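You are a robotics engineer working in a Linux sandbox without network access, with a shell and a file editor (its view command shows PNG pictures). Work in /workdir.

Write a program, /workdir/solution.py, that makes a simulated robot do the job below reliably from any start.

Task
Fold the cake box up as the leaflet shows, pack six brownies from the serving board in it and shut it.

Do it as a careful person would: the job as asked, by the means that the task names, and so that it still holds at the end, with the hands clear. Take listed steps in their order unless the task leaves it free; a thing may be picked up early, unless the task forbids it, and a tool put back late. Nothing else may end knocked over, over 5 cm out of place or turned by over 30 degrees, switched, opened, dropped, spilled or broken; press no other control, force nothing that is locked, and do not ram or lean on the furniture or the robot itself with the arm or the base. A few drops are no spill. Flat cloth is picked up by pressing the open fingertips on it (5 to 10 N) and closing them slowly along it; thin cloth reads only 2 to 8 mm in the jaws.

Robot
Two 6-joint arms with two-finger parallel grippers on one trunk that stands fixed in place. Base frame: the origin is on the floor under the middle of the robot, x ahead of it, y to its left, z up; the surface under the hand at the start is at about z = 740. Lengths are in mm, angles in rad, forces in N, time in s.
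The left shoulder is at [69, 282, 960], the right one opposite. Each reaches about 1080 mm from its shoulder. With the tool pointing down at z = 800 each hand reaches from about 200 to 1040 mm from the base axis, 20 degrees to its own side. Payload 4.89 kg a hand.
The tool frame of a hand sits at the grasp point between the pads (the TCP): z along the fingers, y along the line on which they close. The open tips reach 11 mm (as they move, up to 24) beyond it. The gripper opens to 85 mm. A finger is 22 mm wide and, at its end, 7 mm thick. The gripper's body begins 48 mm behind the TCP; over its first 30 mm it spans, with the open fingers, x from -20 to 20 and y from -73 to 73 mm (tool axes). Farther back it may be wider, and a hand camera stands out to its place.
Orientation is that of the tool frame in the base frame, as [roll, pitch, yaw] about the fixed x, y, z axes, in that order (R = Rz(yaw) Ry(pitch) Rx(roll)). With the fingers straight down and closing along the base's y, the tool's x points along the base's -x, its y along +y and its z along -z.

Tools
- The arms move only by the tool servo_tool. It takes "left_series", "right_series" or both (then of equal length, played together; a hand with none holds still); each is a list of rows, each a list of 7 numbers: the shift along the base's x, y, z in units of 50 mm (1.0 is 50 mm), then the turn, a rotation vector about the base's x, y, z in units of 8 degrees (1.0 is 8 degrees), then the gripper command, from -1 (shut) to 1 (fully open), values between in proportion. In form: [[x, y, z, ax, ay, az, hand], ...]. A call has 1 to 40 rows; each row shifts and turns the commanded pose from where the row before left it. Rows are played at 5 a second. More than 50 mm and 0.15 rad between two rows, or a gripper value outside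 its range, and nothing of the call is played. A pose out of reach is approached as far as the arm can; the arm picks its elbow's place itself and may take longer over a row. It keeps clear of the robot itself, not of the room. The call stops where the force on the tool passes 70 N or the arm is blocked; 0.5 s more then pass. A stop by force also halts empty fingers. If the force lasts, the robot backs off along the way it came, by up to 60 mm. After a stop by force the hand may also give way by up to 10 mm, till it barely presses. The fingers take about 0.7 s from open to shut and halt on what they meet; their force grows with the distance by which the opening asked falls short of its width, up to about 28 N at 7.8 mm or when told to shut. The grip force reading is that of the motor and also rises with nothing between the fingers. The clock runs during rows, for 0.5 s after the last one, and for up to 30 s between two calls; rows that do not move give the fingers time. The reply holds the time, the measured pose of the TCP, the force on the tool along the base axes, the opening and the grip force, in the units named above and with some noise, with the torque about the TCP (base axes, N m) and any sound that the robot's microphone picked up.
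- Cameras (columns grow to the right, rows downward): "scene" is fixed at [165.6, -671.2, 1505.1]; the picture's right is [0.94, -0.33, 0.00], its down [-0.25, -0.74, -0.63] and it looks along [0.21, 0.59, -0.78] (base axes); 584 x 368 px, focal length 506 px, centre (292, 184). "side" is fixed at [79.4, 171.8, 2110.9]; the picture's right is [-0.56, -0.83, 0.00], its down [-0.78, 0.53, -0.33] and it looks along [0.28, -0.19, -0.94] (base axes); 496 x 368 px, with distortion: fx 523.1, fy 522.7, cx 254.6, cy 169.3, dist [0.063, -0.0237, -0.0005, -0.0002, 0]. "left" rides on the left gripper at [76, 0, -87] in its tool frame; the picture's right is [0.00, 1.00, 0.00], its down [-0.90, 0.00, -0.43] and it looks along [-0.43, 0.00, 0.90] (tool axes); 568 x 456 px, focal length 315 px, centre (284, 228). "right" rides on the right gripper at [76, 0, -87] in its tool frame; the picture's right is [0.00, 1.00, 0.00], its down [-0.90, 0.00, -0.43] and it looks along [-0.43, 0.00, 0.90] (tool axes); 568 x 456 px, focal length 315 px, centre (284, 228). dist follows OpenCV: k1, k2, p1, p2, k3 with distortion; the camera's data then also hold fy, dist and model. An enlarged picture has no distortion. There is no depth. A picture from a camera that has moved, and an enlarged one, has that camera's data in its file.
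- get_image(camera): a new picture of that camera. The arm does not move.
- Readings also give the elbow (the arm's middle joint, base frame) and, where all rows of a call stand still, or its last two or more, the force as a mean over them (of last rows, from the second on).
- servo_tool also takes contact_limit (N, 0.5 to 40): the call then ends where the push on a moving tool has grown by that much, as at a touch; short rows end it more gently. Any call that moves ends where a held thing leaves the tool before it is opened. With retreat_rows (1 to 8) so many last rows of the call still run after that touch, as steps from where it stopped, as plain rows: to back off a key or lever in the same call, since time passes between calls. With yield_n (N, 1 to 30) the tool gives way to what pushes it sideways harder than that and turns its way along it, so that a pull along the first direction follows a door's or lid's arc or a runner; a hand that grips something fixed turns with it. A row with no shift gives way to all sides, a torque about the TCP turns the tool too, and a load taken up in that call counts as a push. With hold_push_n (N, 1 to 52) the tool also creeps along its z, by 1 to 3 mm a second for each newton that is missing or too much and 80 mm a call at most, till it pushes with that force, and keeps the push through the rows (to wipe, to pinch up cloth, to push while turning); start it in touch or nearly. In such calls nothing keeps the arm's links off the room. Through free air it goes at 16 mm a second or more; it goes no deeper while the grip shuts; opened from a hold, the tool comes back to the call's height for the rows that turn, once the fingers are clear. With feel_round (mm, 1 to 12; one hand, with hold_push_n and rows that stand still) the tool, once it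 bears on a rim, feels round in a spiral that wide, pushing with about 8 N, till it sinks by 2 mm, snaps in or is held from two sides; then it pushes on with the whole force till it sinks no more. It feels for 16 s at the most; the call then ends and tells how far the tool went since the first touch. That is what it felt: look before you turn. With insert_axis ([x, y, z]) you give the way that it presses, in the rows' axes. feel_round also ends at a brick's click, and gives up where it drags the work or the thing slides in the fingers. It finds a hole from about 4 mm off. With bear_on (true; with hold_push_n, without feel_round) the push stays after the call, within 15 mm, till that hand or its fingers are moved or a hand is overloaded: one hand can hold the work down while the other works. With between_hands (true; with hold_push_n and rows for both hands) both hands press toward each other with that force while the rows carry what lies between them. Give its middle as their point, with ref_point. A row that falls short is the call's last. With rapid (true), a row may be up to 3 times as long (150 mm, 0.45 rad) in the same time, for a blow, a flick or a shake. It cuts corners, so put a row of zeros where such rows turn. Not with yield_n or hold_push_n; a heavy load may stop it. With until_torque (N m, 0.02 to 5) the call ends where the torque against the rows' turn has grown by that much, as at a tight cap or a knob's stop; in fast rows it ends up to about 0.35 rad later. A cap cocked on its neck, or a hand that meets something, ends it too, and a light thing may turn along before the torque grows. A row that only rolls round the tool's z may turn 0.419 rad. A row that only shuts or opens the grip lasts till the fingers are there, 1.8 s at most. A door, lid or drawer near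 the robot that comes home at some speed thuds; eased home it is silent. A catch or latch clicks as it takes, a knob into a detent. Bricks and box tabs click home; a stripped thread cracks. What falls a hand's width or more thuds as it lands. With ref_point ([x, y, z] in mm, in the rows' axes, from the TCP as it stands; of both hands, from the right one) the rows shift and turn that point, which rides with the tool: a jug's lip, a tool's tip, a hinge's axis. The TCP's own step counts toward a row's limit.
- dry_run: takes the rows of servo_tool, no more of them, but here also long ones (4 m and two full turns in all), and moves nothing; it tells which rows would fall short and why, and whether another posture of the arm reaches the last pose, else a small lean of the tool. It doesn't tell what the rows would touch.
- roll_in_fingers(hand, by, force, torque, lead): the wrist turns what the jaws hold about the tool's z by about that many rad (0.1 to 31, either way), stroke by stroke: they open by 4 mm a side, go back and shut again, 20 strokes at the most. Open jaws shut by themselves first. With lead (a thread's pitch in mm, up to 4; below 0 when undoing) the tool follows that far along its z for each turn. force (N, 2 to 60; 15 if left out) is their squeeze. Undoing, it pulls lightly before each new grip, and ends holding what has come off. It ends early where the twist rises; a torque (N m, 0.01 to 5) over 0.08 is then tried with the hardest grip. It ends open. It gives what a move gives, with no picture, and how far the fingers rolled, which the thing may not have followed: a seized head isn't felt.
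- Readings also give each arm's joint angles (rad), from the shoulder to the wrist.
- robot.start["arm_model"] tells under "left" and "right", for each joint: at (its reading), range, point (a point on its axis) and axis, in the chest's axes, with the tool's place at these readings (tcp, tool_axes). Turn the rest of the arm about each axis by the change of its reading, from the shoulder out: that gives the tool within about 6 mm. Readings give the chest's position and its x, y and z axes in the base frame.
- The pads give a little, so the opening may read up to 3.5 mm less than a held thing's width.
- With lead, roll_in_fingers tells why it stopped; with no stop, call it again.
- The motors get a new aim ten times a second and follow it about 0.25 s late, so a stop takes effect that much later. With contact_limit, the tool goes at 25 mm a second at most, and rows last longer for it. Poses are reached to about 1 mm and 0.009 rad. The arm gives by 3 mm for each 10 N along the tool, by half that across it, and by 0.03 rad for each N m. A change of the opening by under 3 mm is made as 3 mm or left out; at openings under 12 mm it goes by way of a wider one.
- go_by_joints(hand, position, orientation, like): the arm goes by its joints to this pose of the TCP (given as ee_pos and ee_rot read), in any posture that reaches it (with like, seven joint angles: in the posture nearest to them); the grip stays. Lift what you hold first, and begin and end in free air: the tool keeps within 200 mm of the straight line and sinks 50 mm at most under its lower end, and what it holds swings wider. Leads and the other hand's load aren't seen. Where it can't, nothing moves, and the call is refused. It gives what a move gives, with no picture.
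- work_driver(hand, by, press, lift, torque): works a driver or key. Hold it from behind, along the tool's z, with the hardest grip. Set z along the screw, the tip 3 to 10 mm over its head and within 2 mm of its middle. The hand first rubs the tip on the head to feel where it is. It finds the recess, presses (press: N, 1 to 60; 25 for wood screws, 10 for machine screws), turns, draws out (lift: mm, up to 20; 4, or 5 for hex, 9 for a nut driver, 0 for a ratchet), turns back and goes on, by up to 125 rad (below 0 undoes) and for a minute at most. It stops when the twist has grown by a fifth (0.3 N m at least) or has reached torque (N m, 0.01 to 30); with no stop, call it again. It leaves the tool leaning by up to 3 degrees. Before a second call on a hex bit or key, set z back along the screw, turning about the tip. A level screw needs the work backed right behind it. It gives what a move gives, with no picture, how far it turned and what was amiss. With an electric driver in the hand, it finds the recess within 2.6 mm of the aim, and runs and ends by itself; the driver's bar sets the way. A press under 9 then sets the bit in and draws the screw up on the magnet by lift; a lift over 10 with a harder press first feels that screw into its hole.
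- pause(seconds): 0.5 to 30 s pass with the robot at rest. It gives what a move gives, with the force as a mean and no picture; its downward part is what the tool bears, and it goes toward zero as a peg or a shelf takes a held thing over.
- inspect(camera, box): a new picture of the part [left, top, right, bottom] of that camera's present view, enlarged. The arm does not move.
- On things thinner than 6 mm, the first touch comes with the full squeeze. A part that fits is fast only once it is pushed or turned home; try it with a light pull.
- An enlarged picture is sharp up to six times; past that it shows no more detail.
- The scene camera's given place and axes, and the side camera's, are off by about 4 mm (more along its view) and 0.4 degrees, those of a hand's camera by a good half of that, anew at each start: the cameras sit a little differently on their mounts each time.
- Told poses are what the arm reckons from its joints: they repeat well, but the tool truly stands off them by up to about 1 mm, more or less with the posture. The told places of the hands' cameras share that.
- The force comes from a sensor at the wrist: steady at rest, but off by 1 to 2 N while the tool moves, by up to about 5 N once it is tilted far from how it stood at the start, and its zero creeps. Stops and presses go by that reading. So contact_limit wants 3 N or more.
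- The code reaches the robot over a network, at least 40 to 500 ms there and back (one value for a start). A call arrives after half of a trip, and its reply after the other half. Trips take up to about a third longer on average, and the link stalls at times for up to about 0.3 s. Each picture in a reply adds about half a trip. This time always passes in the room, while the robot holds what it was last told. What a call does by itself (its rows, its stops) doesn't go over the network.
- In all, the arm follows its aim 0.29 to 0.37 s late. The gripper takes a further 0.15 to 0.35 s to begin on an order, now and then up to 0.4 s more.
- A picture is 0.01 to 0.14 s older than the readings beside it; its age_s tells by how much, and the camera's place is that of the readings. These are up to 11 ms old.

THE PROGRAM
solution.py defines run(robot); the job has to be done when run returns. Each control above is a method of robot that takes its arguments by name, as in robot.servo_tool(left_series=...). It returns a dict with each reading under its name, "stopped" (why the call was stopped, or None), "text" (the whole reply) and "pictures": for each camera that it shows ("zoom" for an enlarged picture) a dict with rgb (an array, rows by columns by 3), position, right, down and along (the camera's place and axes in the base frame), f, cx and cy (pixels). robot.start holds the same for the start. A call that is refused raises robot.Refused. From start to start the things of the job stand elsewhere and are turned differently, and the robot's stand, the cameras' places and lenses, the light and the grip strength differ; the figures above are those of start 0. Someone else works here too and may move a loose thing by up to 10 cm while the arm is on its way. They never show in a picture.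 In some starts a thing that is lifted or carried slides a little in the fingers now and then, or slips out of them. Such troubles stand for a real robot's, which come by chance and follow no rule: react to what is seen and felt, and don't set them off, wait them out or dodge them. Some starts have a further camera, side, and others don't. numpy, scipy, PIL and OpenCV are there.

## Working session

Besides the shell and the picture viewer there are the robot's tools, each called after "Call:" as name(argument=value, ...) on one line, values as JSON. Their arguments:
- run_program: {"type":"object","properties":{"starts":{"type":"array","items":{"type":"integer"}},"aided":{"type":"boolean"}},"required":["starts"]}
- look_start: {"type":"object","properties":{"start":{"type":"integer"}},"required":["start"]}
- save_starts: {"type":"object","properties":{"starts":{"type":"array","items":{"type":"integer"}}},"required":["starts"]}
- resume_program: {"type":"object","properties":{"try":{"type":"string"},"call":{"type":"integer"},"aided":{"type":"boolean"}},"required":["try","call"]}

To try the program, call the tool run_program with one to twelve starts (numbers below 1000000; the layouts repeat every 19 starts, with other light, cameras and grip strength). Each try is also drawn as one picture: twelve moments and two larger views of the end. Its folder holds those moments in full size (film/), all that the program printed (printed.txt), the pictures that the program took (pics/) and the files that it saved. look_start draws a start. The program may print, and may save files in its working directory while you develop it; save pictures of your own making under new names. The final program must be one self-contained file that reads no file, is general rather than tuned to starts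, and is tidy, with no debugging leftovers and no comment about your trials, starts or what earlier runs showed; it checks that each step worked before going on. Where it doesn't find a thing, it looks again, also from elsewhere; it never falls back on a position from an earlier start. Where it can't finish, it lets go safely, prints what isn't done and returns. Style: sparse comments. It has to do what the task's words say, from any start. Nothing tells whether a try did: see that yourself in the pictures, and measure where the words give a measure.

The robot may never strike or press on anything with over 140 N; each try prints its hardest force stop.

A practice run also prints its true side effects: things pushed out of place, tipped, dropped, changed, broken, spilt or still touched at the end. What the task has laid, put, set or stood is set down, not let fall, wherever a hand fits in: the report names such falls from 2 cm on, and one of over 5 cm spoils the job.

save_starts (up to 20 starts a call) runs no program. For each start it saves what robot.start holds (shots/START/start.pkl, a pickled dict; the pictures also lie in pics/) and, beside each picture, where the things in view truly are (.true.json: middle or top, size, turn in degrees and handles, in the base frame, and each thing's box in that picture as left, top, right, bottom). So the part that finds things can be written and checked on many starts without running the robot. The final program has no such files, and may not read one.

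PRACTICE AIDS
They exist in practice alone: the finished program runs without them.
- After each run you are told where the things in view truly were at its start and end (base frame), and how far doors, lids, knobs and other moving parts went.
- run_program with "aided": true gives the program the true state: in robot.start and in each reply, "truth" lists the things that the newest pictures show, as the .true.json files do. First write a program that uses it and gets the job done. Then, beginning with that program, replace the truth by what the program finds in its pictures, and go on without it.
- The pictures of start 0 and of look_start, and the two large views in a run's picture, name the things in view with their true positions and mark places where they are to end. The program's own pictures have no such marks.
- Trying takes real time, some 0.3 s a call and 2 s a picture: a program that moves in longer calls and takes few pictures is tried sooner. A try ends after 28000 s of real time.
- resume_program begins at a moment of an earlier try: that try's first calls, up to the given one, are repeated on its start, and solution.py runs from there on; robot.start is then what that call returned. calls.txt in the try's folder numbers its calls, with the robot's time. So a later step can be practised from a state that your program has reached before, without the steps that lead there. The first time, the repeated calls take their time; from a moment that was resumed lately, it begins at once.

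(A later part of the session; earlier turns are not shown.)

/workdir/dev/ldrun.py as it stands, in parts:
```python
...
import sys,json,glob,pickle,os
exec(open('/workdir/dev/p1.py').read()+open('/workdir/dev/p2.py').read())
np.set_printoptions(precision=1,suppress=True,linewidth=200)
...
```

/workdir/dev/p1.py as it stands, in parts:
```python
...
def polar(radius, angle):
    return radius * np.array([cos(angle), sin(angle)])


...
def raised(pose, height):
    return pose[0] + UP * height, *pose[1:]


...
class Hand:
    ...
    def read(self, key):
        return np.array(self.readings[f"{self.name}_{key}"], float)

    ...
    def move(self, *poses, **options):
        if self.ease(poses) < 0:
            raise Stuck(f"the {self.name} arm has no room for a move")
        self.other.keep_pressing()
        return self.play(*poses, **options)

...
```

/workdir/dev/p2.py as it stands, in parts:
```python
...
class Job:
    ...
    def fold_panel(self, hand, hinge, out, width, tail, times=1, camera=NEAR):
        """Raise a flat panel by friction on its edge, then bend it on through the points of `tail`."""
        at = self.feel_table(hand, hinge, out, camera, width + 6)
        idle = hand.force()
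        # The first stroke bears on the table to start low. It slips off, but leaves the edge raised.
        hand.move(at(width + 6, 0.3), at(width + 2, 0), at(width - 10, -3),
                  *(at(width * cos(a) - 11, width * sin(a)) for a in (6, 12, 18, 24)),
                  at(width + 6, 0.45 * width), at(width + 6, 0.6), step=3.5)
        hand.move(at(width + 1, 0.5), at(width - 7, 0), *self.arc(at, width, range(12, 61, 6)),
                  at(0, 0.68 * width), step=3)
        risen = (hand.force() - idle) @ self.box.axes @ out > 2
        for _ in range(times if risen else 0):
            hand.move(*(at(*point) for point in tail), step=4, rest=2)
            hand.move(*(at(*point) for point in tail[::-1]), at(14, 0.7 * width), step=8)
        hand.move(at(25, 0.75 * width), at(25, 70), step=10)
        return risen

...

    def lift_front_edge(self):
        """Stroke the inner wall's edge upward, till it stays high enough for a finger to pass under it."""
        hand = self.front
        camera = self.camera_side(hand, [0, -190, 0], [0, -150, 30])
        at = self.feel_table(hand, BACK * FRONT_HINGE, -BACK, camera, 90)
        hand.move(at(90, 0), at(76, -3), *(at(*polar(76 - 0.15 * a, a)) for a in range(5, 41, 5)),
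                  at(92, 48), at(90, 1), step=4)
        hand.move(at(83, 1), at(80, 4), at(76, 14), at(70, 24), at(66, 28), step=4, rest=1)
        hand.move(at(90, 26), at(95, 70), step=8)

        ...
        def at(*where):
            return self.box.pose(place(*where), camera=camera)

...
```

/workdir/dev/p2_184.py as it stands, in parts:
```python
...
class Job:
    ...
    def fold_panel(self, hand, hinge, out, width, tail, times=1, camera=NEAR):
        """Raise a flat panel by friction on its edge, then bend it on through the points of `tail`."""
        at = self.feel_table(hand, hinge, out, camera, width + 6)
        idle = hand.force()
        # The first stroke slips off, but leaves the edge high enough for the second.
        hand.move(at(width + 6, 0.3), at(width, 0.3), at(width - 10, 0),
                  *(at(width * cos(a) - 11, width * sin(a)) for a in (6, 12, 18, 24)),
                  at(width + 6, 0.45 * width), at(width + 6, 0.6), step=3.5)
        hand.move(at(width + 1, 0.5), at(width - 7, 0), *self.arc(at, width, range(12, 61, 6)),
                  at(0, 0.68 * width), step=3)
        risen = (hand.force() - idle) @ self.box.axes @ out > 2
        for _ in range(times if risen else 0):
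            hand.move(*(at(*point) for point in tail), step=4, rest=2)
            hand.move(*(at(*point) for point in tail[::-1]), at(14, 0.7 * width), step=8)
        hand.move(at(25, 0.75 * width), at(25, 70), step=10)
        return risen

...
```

```bash
cd /workdir && cat dev/p1.py | sed -n 330,580p; cat dev/mk.py; cat dev/e_s3.py; cat dev/e_s4.py
```

```text
        if BROWNIE - 3.5 < self.aim[2] < BROWNIE:
            self.play(self.offset(UP * (TABLE + 3 - self.tip()[2])), step=3, contact_limit=4)
        self.play(self.offset(0, min(85, self.aim[2] + 12)), rest=3)
        self.play(self.offset(UP * max(0, TABLE + 220 - self.tip()[2])), step=10)

    def travel(self, pose, height=70):
        """Go to a pose, round the other hand and with the fingertips at least `height` up on the way."""
        ends = [raised(end, max(0, TABLE + height - tip_of(end)[2])) for end in (self.aim, pose)]
        ways = [[*ends, pose]]
        if self.ease(ways[0]) < 0.6:
            away = unit(((ends[0][0] + ends[1][0]) / 2 - self.other.aim[0]) * (1, 1, 0))
            ways += [[ends[0], *((end[0] + shift, *end[1:]) for end in ends), ends[1], pose]
                     for shift in (away * 50, away * 100)]
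        self.move(*max(ways, key=lambda way: self.ease(way) - len(way) / 50), rest=1)


# ---------------------------------------------------------------- vision


class View:
    """A picture and its camera; `error` shifts and turns the camera in its own axes.

    `wood_hues` are the table's hues in that camera's earlier pictures.
    """

    def __init__(self, picture, error=np.zeros(6), wood_hues=()):
        self.picture = picture
        self.place(error)
        self.rgb = np.asarray(picture["rgb"], np.float32) + 2
        smooth = np.log(cv2.GaussianBlur(self.rgb, (0, 0), 1.0))
        self.hue, self.light = smooth[..., 2] - smooth[..., 0], smooth[..., 1]
        self.green = self.light - (smooth[..., 0] + smooth[..., 2]) / 2
        lit = self.light > np.percentile(self.light, 80) - 0.6
        # The table is the warmest of the colours that fill much of the picture.
        hues = self.hue[lit]
        hue = np.percentile(hues, 4)
        for _ in range(4):
            hue = np.percentile(hues[(hues > hue - 0.1) & (hues < hue + 0.2)], 40)
        self.wood_hues = [*wood_hues, hue + 0.015]
        self.wood_hue = sorted(self.wood_hues)[len(self.wood_hues) // 4]
        # Overexposed card looks white: where red is clipped, nothing counts as paler than card.
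        excess = np.maximum(self.hue - self.wood_hue - 0.3, 0) * (smooth[..., 0] > np.log(251))
        self.hue -= excess
        self.rgb[..., 0] *= np.exp(excess)
        wood = lit & (np.abs(self.hue - self.wood_hue) < 0.08)
        self.wood_light, self.wood_green = np.median(self.light[wood]), np.median(self.green[wood])
        # A brownie's top is reddish brown.
        self.cake = np.float32((self.light < self.wood_light - 0.15) & (self.hue < self.wood_hue + 0.33)
                               & (self.green < self.wood_green - 0.065))
        self.dark = np.maximum(self.cake, self.light < self.wood_light - 1.45)

    def place(self, error):
        told = np.transpose([self.picture[key] for key in ("right", "down", "along")])
        self.origin = self.picture["position"] + told @ error[:3]
        self.axes = told @ rotation(error[3:])

    def pixels(self, points):
        local = (points - self.origin) @ self.axes
        return (self.picture["f"] * local[..., :2] / np.maximum(local[..., 2:], 1)
                + [self.picture["cx"] - 0.5, self.picture["cy"] - 0.5])

    def points(self, pixels, z):
        """Where the pixels' rays meet the level z."""
        flat = (pixels - np.array([self.picture["cx"] - 0.5, self.picture["cy"] - 0.5])) / self.picture["f"]
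        rays = flat @ self.axes[:, :2].T + self.axes[:, 2]
        return self.origin + rays * ((z - self.origin[2]) / rays[..., 2])[..., None]

    def sample(self, image, points):
        pixels = self.pixels(points).astype(np.float32)
        return cv2.remap(image, pixels[..., 0], pixels[..., 1], cv2.INTER_LINEAR, borderValue=[np.nan] * 4)

    def card_map(self):
        """1 on card, whose hue lies between the wood's and white, 0 elsewhere, NaN on cake and in shade."""
        card = np.interp(self.hue - self.wood_hue, [0, 0.26, 0.33, 0.41], [0, 1, 1, 0])
        return np.float32(np.where((self.light > self.wood_light - 0.7) & (self.cake == 0), card, np.nan))


def outline(*corners, z=CARD, sides=(1, -1)):
    """Points and outward normals along a line that has the card on its left, and its mirror image."""
    rows = []
    for a, b in zip(np.array(corners, float), np.array(corners[1:], float)):
        along, length = unit(b - a), np.linalg.norm(b - a)
        for t in np.arange(2 + (length - 4) % 4 / 2, length - 1.9, 4):
            x, y = a + along * t
            rows += [(s * x, y, z, s * along[1], -along[0], 0) for s in sides]
    return np.array(rows)


def side_outline(s):
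    return outline((84.7, -133.5), (109, -133.5), (119.5, -113.5), (119.5, -83), (121, -83), (121, 83),
                   (119.5, 83), (119.5, 108), (109, 128), (84.7, 128), sides=[s])


def wing_outline(s):
    return outline((85, 133.1), (93, 139.6), (101, 149.6), (108.5, 163.6), (108.5, 270), (77, 282), sides=[s])


FRONT = outline((0, -169.5), (28, -169.5), (31, -172.5), (59, -172.5), (62, -169.5), (76.5, -169.5),
                (79.5, -132.3))
FRONT_WALL = outline((83.5, -125.5), (83.5, -96))
SLOTS = np.r_[outline((27, -77.3), (63.5, -77.3)), outline((63.5, -81.7), (27, -81.7))]
BACK_WALL = outline((83, 96), (83, 125.6))
FLAP = outline((72, 288.8), (61, 319), (0, 319))
LID = np.r_[wing_outline(1), wing_outline(-1), FLAP]
BLANK = np.r_[FRONT, side_outline(1), side_outline(-1), LID]
FRONT_RIM = outline((0, -88), (80.9, -88), z=41.5)
RIM = np.r_[FRONT_RIM, outline((80.9, -88), (80.9, 80), z=41.5)]


def search(views, edges, frame, radius, turns):
    """The frame, within `radius` of the given one, in which level edges match the pictures best."""
    cell, middle = 4.0, edges[:, :3].mean(0)
    arm = int(np.linalg.norm(edges[:, :3] - middle, axis=1).max() / cell) + 5
    half = int(radius / cell) + arm
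    centre = frame.to_base(middle)
    xs, ys = np.mgrid[-half:half + 1, -half:half + 1]
    grid = centre + cell * np.dstack([xs, ys, np.zeros_like(xs)])
    maps = np.array([view.sample(view.card_map(), grid) for view in views]) - 0.5
    card = (np.nansum(maps, 0) / np.maximum(np.isfinite(maps).sum(0), 1)).astype(np.float32)
    best = (-1, frame)
    for turn in turns:
        axes = frame.shifted(0, 0, turn).axes
        kernel = np.zeros((2 * arm + 1,) * 2, np.float32)
        for out in (-11, -5, 5, 11):
            cells = np.rint((edges[:, :3] + out * edges[:, 3:] - middle) @ axes.T / cell).astype(int) + arm
            np.add.at(kernel, (cells[:, 0], cells[:, 1]), -np.sign(out) / (2 * len(edges)))
        score = cv2.filter2D(card, -1, kernel)[arm:-arm, arm:-arm]
        if score.max() > best[0]:
            found = grid[arm:-arm, arm:-arm][np.unravel_index(score.argmax(), score.shape)] - axes @ middle
            best = (score.max(), Frame(*found[:2], frame.heading + turn, frame.side))
    return best


def find_edges(view, frame, edges, reach):
    """Which edge points show a step from card to wood within `reach`, and at which pixels."""
    offsets = np.arange(-reach - 2, reach + 2.1, 0.5)
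    points, normals = frame.to_base(edges[:, :3]), edges[:, 3:] @ frame.axes.T
    lines = points[:, None] + normals[:, None] * offsets[:, None]
    rgb = np.mean([view.sample(view.rgb, lines + t * np.cross(UP, normals)[:, None])
                   for t in (-1.5, -0.5, 0.5, 1.5)], 0)
    red = rgb[..., 0]
    pale = (rgb[..., 2] * np.exp(-view.wood_hue) - red) / 0.33
    inside = sum(pale[:, k:k - 8] for k in range(4)) / 4
    outside = sum(pale[:, k + 5:pale.shape[1] + k - 3] for k in range(4)) / 4
    level = red[:, 1:-7]
    plausible = ((inside > 0.55 * level) & (inside < 1.6 * level) & (outside < 0.5 * level)
                 & (red[:, 7:-1] > 0.25 * level) & (level > 0.55 * np.exp(view.wood_light)))
    step = np.nan_to_num(inside - outside)
    peak = np.where(plausible, step, 0).argmax(1).clip(1, step.shape[1] - 2)
    rows = np.arange(len(edges))
    before, top, after = (step[rows, peak + k] for k in (-1, 0, 1))
    found = plausible[rows, peak] & (top > 0.45 * level[rows, peak]) & (top >= np.maximum(before, after))
    at = offsets[peak + 4] + 0.25 * (after - before) / np.maximum(2 * top - before - after, 1e-3)
    beyond = points[:, None] + normals[:, None] * np.add.outer(at, [6, 9, 12])[..., None]
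    found &= np.nansum(view.sample(view.cake, beyond), 1) < 1.5
    return found, view.pixels(points + normals * at[:, None])[found]


def fit(views, frame, edges, calibrate=False):
    """Refine a frame on the edges in the views of one camera, with that camera's error if asked.

    Returns the frame, the error and which edge points were seen in their place.
    """
    error = np.zeros(6 if calibrate else 0)
    spread = np.array([100, 100, 100, 3, 3, 8, 0.005, 0.005, 0.005])[:3 + len(error)]

    def misfit(values, matches, slack):
        moved, gaps = frame.shifted(*values[:3]), []
        for view, (found, pixels) in zip(views, matches):
            if calibrate:
                view.place(values[3:])
            seen = moved.from_base(view.points(pixels, TABLE + edges[found, 2]))
            gaps.extend(((seen - edges[found, :3]) * edges[found, 3:]).sum(1))
        return np.r_[slack * np.arctan(np.divide(gaps, slack)), 2 * values / spread]

    for reach in (14, 10, 6, 3):
        matches = [find_edges(view, frame, edges, reach) for view in views]
        values = least_squares(misfit, np.r_[0, 0, 0, error], args=(matches, reach / 2), x_scale="jac").x
        misfit(values, matches, 1)
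        frame, error = frame.shifted(*values[:3]), values[3:]
    return frame, error, np.any([find_edges(view, frame, edges, 2)[0] for view in views], 0)


def firmness(edges, seen):
    """How many of the seen edge points' worth fix a frame in its worst direction."""
    points, normals = edges[seen, :3] - edges[:, :3].mean(0), edges[seen, 3:]
    rows = np.c_[normals[:, :2], np.cross(points, normals)[:, 2] / 60]
    return np.linalg.eigvalsh(rows.T @ rows)[0]


def lid_behind(view, frame):
    """The tray looks alike from all sides: its back is the side beyond which there is more card."""
    def card_beyond(turned):
        behind = turned.patch(np.arange(-60, 61, 10), np.arange(100, 141, 10), 41)
        return max(0, np.nansum(view.sample(view.card_map(), behind) - 0.5))

    return max((frame.shifted(0, 0, turn) for turn in (0, 90, -90, 180)), key=card_beyond)


class Brownie(Frame):
    """A brownie on some level. If it stands on a side, it is thin along its x."""

    def __init__(self, x, y, heading, level, stands=False):
        super().__init__(x, y, heading)
        self.level, self.stands = level, stands
        self.size = np.roll([BROWNIE, BROWNIE, BROWNIE_HEIGHT], 1 if stands else 0)

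    def corners(self):
        """The centres of its rounded corners."""
        middle = UP * (self.level + self.size[2] / 2)
        return self.to_base(middle + np.array(list(product((-1, 1), repeat=3))) * (self.size / 2 - 3))

    def share_seen(self, view):
        """How much of its top's middle looks like cake in a view."""
        xs, ys = (np.linspace(7 - half, half - 7, 9) for half in self.size[:2] / 2)
        return view.sample(view.cake, self.patch(xs, ys, self.level + self.size[2])).mean()


def find_brownies(view, floor=lambda point: BOARD_HEIGHT):
    """The brownies in a view, fitted to their outlines; `floor` gives the level under a point."""
    mask = view.dark.astype(np.uint8)
    for operation in (cv2.MORPH_CLOSE, cv2.MORPH_OPEN):
        mask = cv2.morphologyEx(mask, operation, np.ones((3, 3)))
    count, labels = cv2.connectedComponents(mask)
    with_top = np.flatnonzero(np.bincount(labels[view.cake > 0], minlength=count) > 30)
    cut_off = np.r_[0, labels[0], labels[-1], labels[:, 0], labels[:, -1]]
    directions, found = polar(1, np.arange(0, 360, 10)), []
    for label in np.setdiff1d(with_top, cut_off):
        pixels = np.argwhere(labels == label)[:, ::-1].astype(float)
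        middle = view.points(pixels.mean(0), TABLE + 20)
        scale = (middle - view.origin) @ view.axes[:, 2] / view.picture["f"]
        if not (scale > 0 and 0.4 < len(pixels) * (scale / BROWNIE) ** 2 < 3):
            continue
        z, extent = floor(middle), (pixels @ directions).max(0)

        def misfit(values, stands):
            corners = view.pixels(Brownie(*values[:3], z, stands).corners())
            return np.r_[(extent - (corners @ directions).max(0)) * scale - values[3], 2 * (values[3] - 2)]

        fits = [(least_squares(misfit, [*middle[:2], turn, 2], loss="soft_l1", args=[stands]), stands)
                for stands, turns in ((False, (0, 30, 60)), (True, (0, 45, 90, 135))) for turn in turns]
        best, stands = min(fits, key=lambda each: each[0].cost)
        if best.fun.std() < 0.8 + scale / 2 and abs(best.x[3] - 2) < 1.5 + scale:
            found.append(Brownie(*best.x[:3], z, stands))
    return found
"""mk.py last [run first] [extra.py]: build solution.py with harness"""
import sys,json,glob
a=sys.argv[1:]; at=[int(x[1:]) for x in a if x[0]=='@']; a=[x for x in a if x[0]!='@']; extra=[x for x in a if x.endswith('.py')]; a=[x for x in a if x not in extra]
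last=int(a[0]); R=None; first=0
if len(a)>1:
    d=glob.glob("/workdir/runs/%03d_start%s"%(int(a[1].split(":")[0]),(a[1].split(":")+["*"])[1]))[0]; first=int(a[2]); R=json.load(open(glob.glob(d+'/**/state.json',recursive=True)[0]))[a[2]]; print(d.split('/')[-1],'call',R['call'])
if at: R['call']=at[0]; R['aim']=None
src=''.join(open('/workdir/dev/'+f).read() for f in ['p1.py','p2.py','dbg.py']+extra)+'\nFIRST,LAST,RESUME=%r,%r,%r\n'%(first,last,R)
compile(src,'s','exec'); open('/workdir/solution.py','w').write(src)

VERBOSE=True
def run(robot):
    R=RESUME
    start=dict(robot.start); start['arm_model']=R['arm']
    class W:
        def __getattr__(s,k): return getattr(robot,k)
    w=W(); w.start=start
    j=Job(w); j.box=Frame(*R['box']); j.front,j.rear=j.hands
    hand=j.front; at=j.beside(BACK*FRONT_HINGE,-BACK,BACK,-0.3)
    def log(tag,f):
        t=j.box.from_base(hand.tip())
        print(tag,'tip x %.1f r %.1f z %.2f'%(t[0],FRONT_HINGE-t[1]-FINGER,t[2]),'F',f@j.box.axes,hand.other.read('contact_force'))
    log('start',hand.read('contact_force'))
    hand.aim=at(90,3)
    def walls():
        T={o['name']:o.get('now') for o in robot.get_image(camera='side')['truth']}
        return [T.get('cake box '+n) for n in ('front wall','wall top','inner wall')]
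    hand.move(at(90, 0.3), at(83,0.15), at(76, -Z),step=4,rest=2); log('in',hand.read('mean force'))
    hand.move(*(at(*polar(76 - K * a, a)) for a in range(5, 31, 5)),step=STEP,rest=2); log('30',hand.read('mean force')); print(walls())
    hand.move(*(at(*polar(76 - K * a, a)) for a in (35,40)),step=STEP,rest=2); log('40',hand.read('mean force')); print(walls())
    hand.move(at(92,48),at(90,3),step=10); print(walls())
Z,K,STEP=0,0.35,4

def _p(*a): builtins.print(*a,end='; ')
_kp=Hand.keep_pressing
def _kp2(h):
    if h.push and h.read('contact_force')[2]<h.push/2: _p('LAPSE',h.robot.n,h.read('contact_force'))
    _kp(h)
Hand.keep_pressing=_kp2
after(Job,'fold_panel',lambda j,r,*a:_p('panel',j.robot.n,r))
def _ang(j,cams):
    spy=j.robot; spy.T={}
    for c in cams:
        try: spy.get_image(camera=c)
        except spy.Refused: pass
    return spy.T
def _lf(j,r,*a):
    T=_ang(j,['scene',j.rear.name,j.front.name]); _p('lift',[T.get('cake box '+n,{}).get('now') for n in ('front wall','wall top','inner wall')])
after(Job,'lift_front_edge',_lf)
after(Job,'seat_tabs',lambda j,r,*a:_p('seat',j.front.clicks))
```

```bash
cd /workdir && python - <<'E'
s=open('dev/p2.py').read()
s=s.replace('''        # The first stroke bears on the table to start low. It slips off, but leaves the edge raised.
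        hand.move(at(width + 6, 0.3), at(width + 2, 0), at(width - 10, -3),''','''        # The first stroke slips off, but leaves the edge high enough for the second.
        hand.move(at(width + 6, 0.3), at(width, 0.3), at(width - 10, 0),''')
s=s.replace('''    def lift_front_edge(self):
        """Stroke the inner wall's edge upward, till it stays high enough for a finger to pass under it."""''','''    def lift_front_edge(self, inward):
        """Stroke the inner wall's edge upward, till it stays high enough for a finger to pass under it.

        The finger spirals in by `inward` mm a degree, to keep its bite on the edge.
        """''')
s=s.replace('''        hand.move(at(90, 0), at(76, -3), *(at(*polar(76 - 0.15 * a, a)) for a in range(5, 41, 5)),''','''        hand.move(at(90, 0.3), *(at(*polar(76 - inward * a, a)) for a in range(0, 41, 5)),''')
s=s.replace('''        for _ in range(4):
            self.lift_front_edge()''','''        for inward in (0.25, 0.35, 0.35, 0.45):
            self.lift_front_edge(inward)''')
open('dev/p2.py','w').write(s)
E
diff dev/p2_184.py dev/p2.py; diff dev/p1_184.py dev/p1.py; cat dev/dbg.py | head -120
```

```text
257c257
<         for _ in range(3):
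---
>         for _ in range(4):
362,363c362,366
<     def lift_front_edge(self):
<         """Stroke the inner wall's edge upward, till it stays high enough for a finger to pass under it."""
---
>     def lift_front_edge(self, inward):
>         """Stroke the inner wall's edge upward, till it stays high enough for a finger to pass under it.
> 
>         The finger spirals in by `inward` mm a degree, to keep its bite on the edge.
>         """
367c370
<         hand.move(at(90, 0.3), at(76, 0), *(at(*polar(76 - 0.15 * a, a)) for a in range(5, 41, 5)),
---
>         hand.move(at(90, 0.3), *(at(*polar(76 - inward * a, a)) for a in range(0, 41, 5)),
375,376c378,379
<         for _ in range(3):
<             self.lift_front_edge()
---
>         for inward in (0.25, 0.35, 0.35, 0.45):
>             self.lift_front_edge(inward)
478c481
<         for edges, hinge, out, width, tail in panels:
---
>         for done, (edges, hinge, out, width, tail) in enumerate(panels):
480c483,487
<             if not any(self.fold_panel(rear, hinge, out, width, tail, 1, camera) for _ in range(3)):
---
>             for _ in range(4):
>                 if self.fold_panel(rear, hinge, out, width, tail, 1, camera):
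>                     break
>                 self.locate(rear, np.vstack([panel[0] for panel in panels[done:]]), 290)
>             else:
199c199
<         self.other, self.clicks = None, 0
---
>         self.other, self.clicks, self.push = None, 0, 0
275a276
>         self.other.keep_pressing()
280c281
<         path = self.path(poses, step)
---
>         path, self.push = self.path(poses, step), options.get("hold_push_n", 0)
303c304,307
<         return self.move(pose, step=1.5, contact_limit=3)
---
>         touched = self.move(pose, step=1.5, contact_limit=3)
>         self.wait()
>         self.aim = (*self.measured(), self.aim[2])
>         return touched
306c310
<         self.move(self.aim, rest=5, hold_push_n=force, bear_on=True, insert_axis=[0, 0, -1])
---
>         self.play(self.aim, rest=5, hold_push_n=force, bear_on=True, insert_axis=[0, 0, -1])
307a312,316
> 
>     def keep_pressing(self):
>         """A press can lapse while the other hand works."""
>         if self.push and self.read("contact_force")[2] < self.push / 2:
>             self.press(self.push)


# ---- harness
np.set_printoptions(precision=1,suppress=True,linewidth=220)
import builtins
LOGF=open('log.txt','w')
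def print(*a):
    builtins.print(*a,file=LOGF,flush=True)
    if VERBOSE or str(a[0])[:4] in('FAIL','LAST'): builtins.print(*a)
VERBOSE=False
SH={'left':'L','right':'R','side':'s','front':'f','back':'b','ear':'e','wall':'w','top':'top','inner':'in','lid':'lid','wing':'wg','flap':'flap'}
class Spy:
    def __init__(s,robot,n): s.r=robot; s.n=n; s.start=dict(robot.start); s.Refused=robot.Refused; s.T={}; s.now={}; s.br=[]; s.note(robot.start); s.maxf=0
    def note(s,r):
        t=r.get('truth')
        if t:
            s.now={o['name']:o for o in t}; s.T.update(s.now); s.br=[o for o in t if o['name']=='brownie']
        s.last=r; s.t=r.get('time',s.__dict__.get('t',0))
    def __getattr__(s,k):
        def f(**a):
            r=getattr(s.r,k)(**a); s.n+=1; s.note(r)
            if r.get('stopped') and 'as much as was asked' not in r['stopped']: print('  STOP',s.n,r['stopped'][:110])
            for h in re.findall(r'heard:.*',r.get('text','')): print('  ',s.n,h[:60])
            return r
        return f
    def angles(s): return ' '.join('%s=%.0f'%(''.join(SH[w] for w in k[9:].split()),v['now']) for k,v in sorted(s.now.items()) if 'now' in v and 'cake' in k and abs(v['now'])>.5)
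    def err(s,F):
        b=s.T.get('cake box')
        if not b: return ''
        c=np.array([*b['centre'][:2],740.]); d=F.from_base(c)[:2]+[0,86.6*(cos(b['tilt'])-1)]
        return '%s %.1f'%(d,wrap(b['yaw']+90-F.heading))
def after(cls,name,fn):
    old=getattr(cls,name)
    def new(self,*a,**k):
        r=old(self,*a,**k); fn(self,r,*a); return r
    setattr(cls,name,new)
after(Job,'locate',lambda j,r,h,e,*y:print('  loc',j.robot.n,h.name[0],j.robot.err(j.box),'f%.0f'%firmness(e,find_edges(r,j.box,e,2)[0]),j.robot.angles()))
after(Job,'calibrate',lambda j,r,h,y:print('  cal',h.name[0],h.camera_error[:3],np.degrees(h.camera_error[3:])*10,j.robot.err(j.box)))
after(Job,'fold_panel',lambda j,r,*a:print('  panel',j.robot.n,r,j.robot.angles()))
after(Job,'fold_ear',lambda j,r,*a:print('  ear',j.robot.n,j.robot.angles()))
def fr(F): return (round(float(F.origin[0]),2),round(float(F.origin[1]),2),round(float(F.heading),2),int(F.side))
def state(j): return dict(box=fr(j.box),board=fr(j.board),headroom=j.headroom,err=[np.round(h.camera_error,5).tolist() for h in j.hands],hues=[np.round(h.wood_hues,3).tolist() for h in j.hands],aim=[[np.round(h.aim[0],2).tolist(),np.round(Rotation.from_matrix(h.aim[1]).as_rotvec(),5).tolist(),round(float(h.aim[2]),1)] for h in j.hands])
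def run(robot):
    import traceback,json
    spy=Spy(robot,RESUME['call'] if RESUME else 0)
    if RESUME: spy.start.update(spy.pause(seconds=0.5)); spy.start['arm_model']=RESUME['arm']
    j=Job(spy)
    if RESUME:
        j.box,j.board,j.headroom=Frame(*RESUME['box']),Frame(*RESUME['board']),RESUME['headroom']
        j.front,j.rear=j.hands if j.box.side>0 else j.hands[::-1]
        for h,e in zip(j.hands,RESUME['err']): h.camera_error=np.array(e)
        for h,e in zip(j.hands,RESUME.get('hues',[])): h.wood_hues=e
        for h,a in zip(j.hands,RESUME['aim'] or []): h.aim=(np.array(a[0]),rotation(a[1]),a[2])
    S={}
    try:
        for k,(name,step) in enumerate(j.steps()):
            if FIRST<=k<=LAST:
                step(); print('LAST' if k==LAST else 'DONE',k,name,'call',spy.n,'t%.0f'%spy.t,spy.angles()); S[k+1]=dict(state(j),call=spy.n,arm=spy.start['arm_model'])
    except Exception as e:
        print('FAIL',repr(e),'call',spy.n,spy.angles(),[(f.name,f.lineno) for f in traceback.extract_tb(e.__traceback__) if f.name not in('new','run')])
    json.dump(S,open('state.json','w'))
```

```bash
cd /workdir && python dev/mk.py 3 e_s4.py
```

```text
(no output)
```

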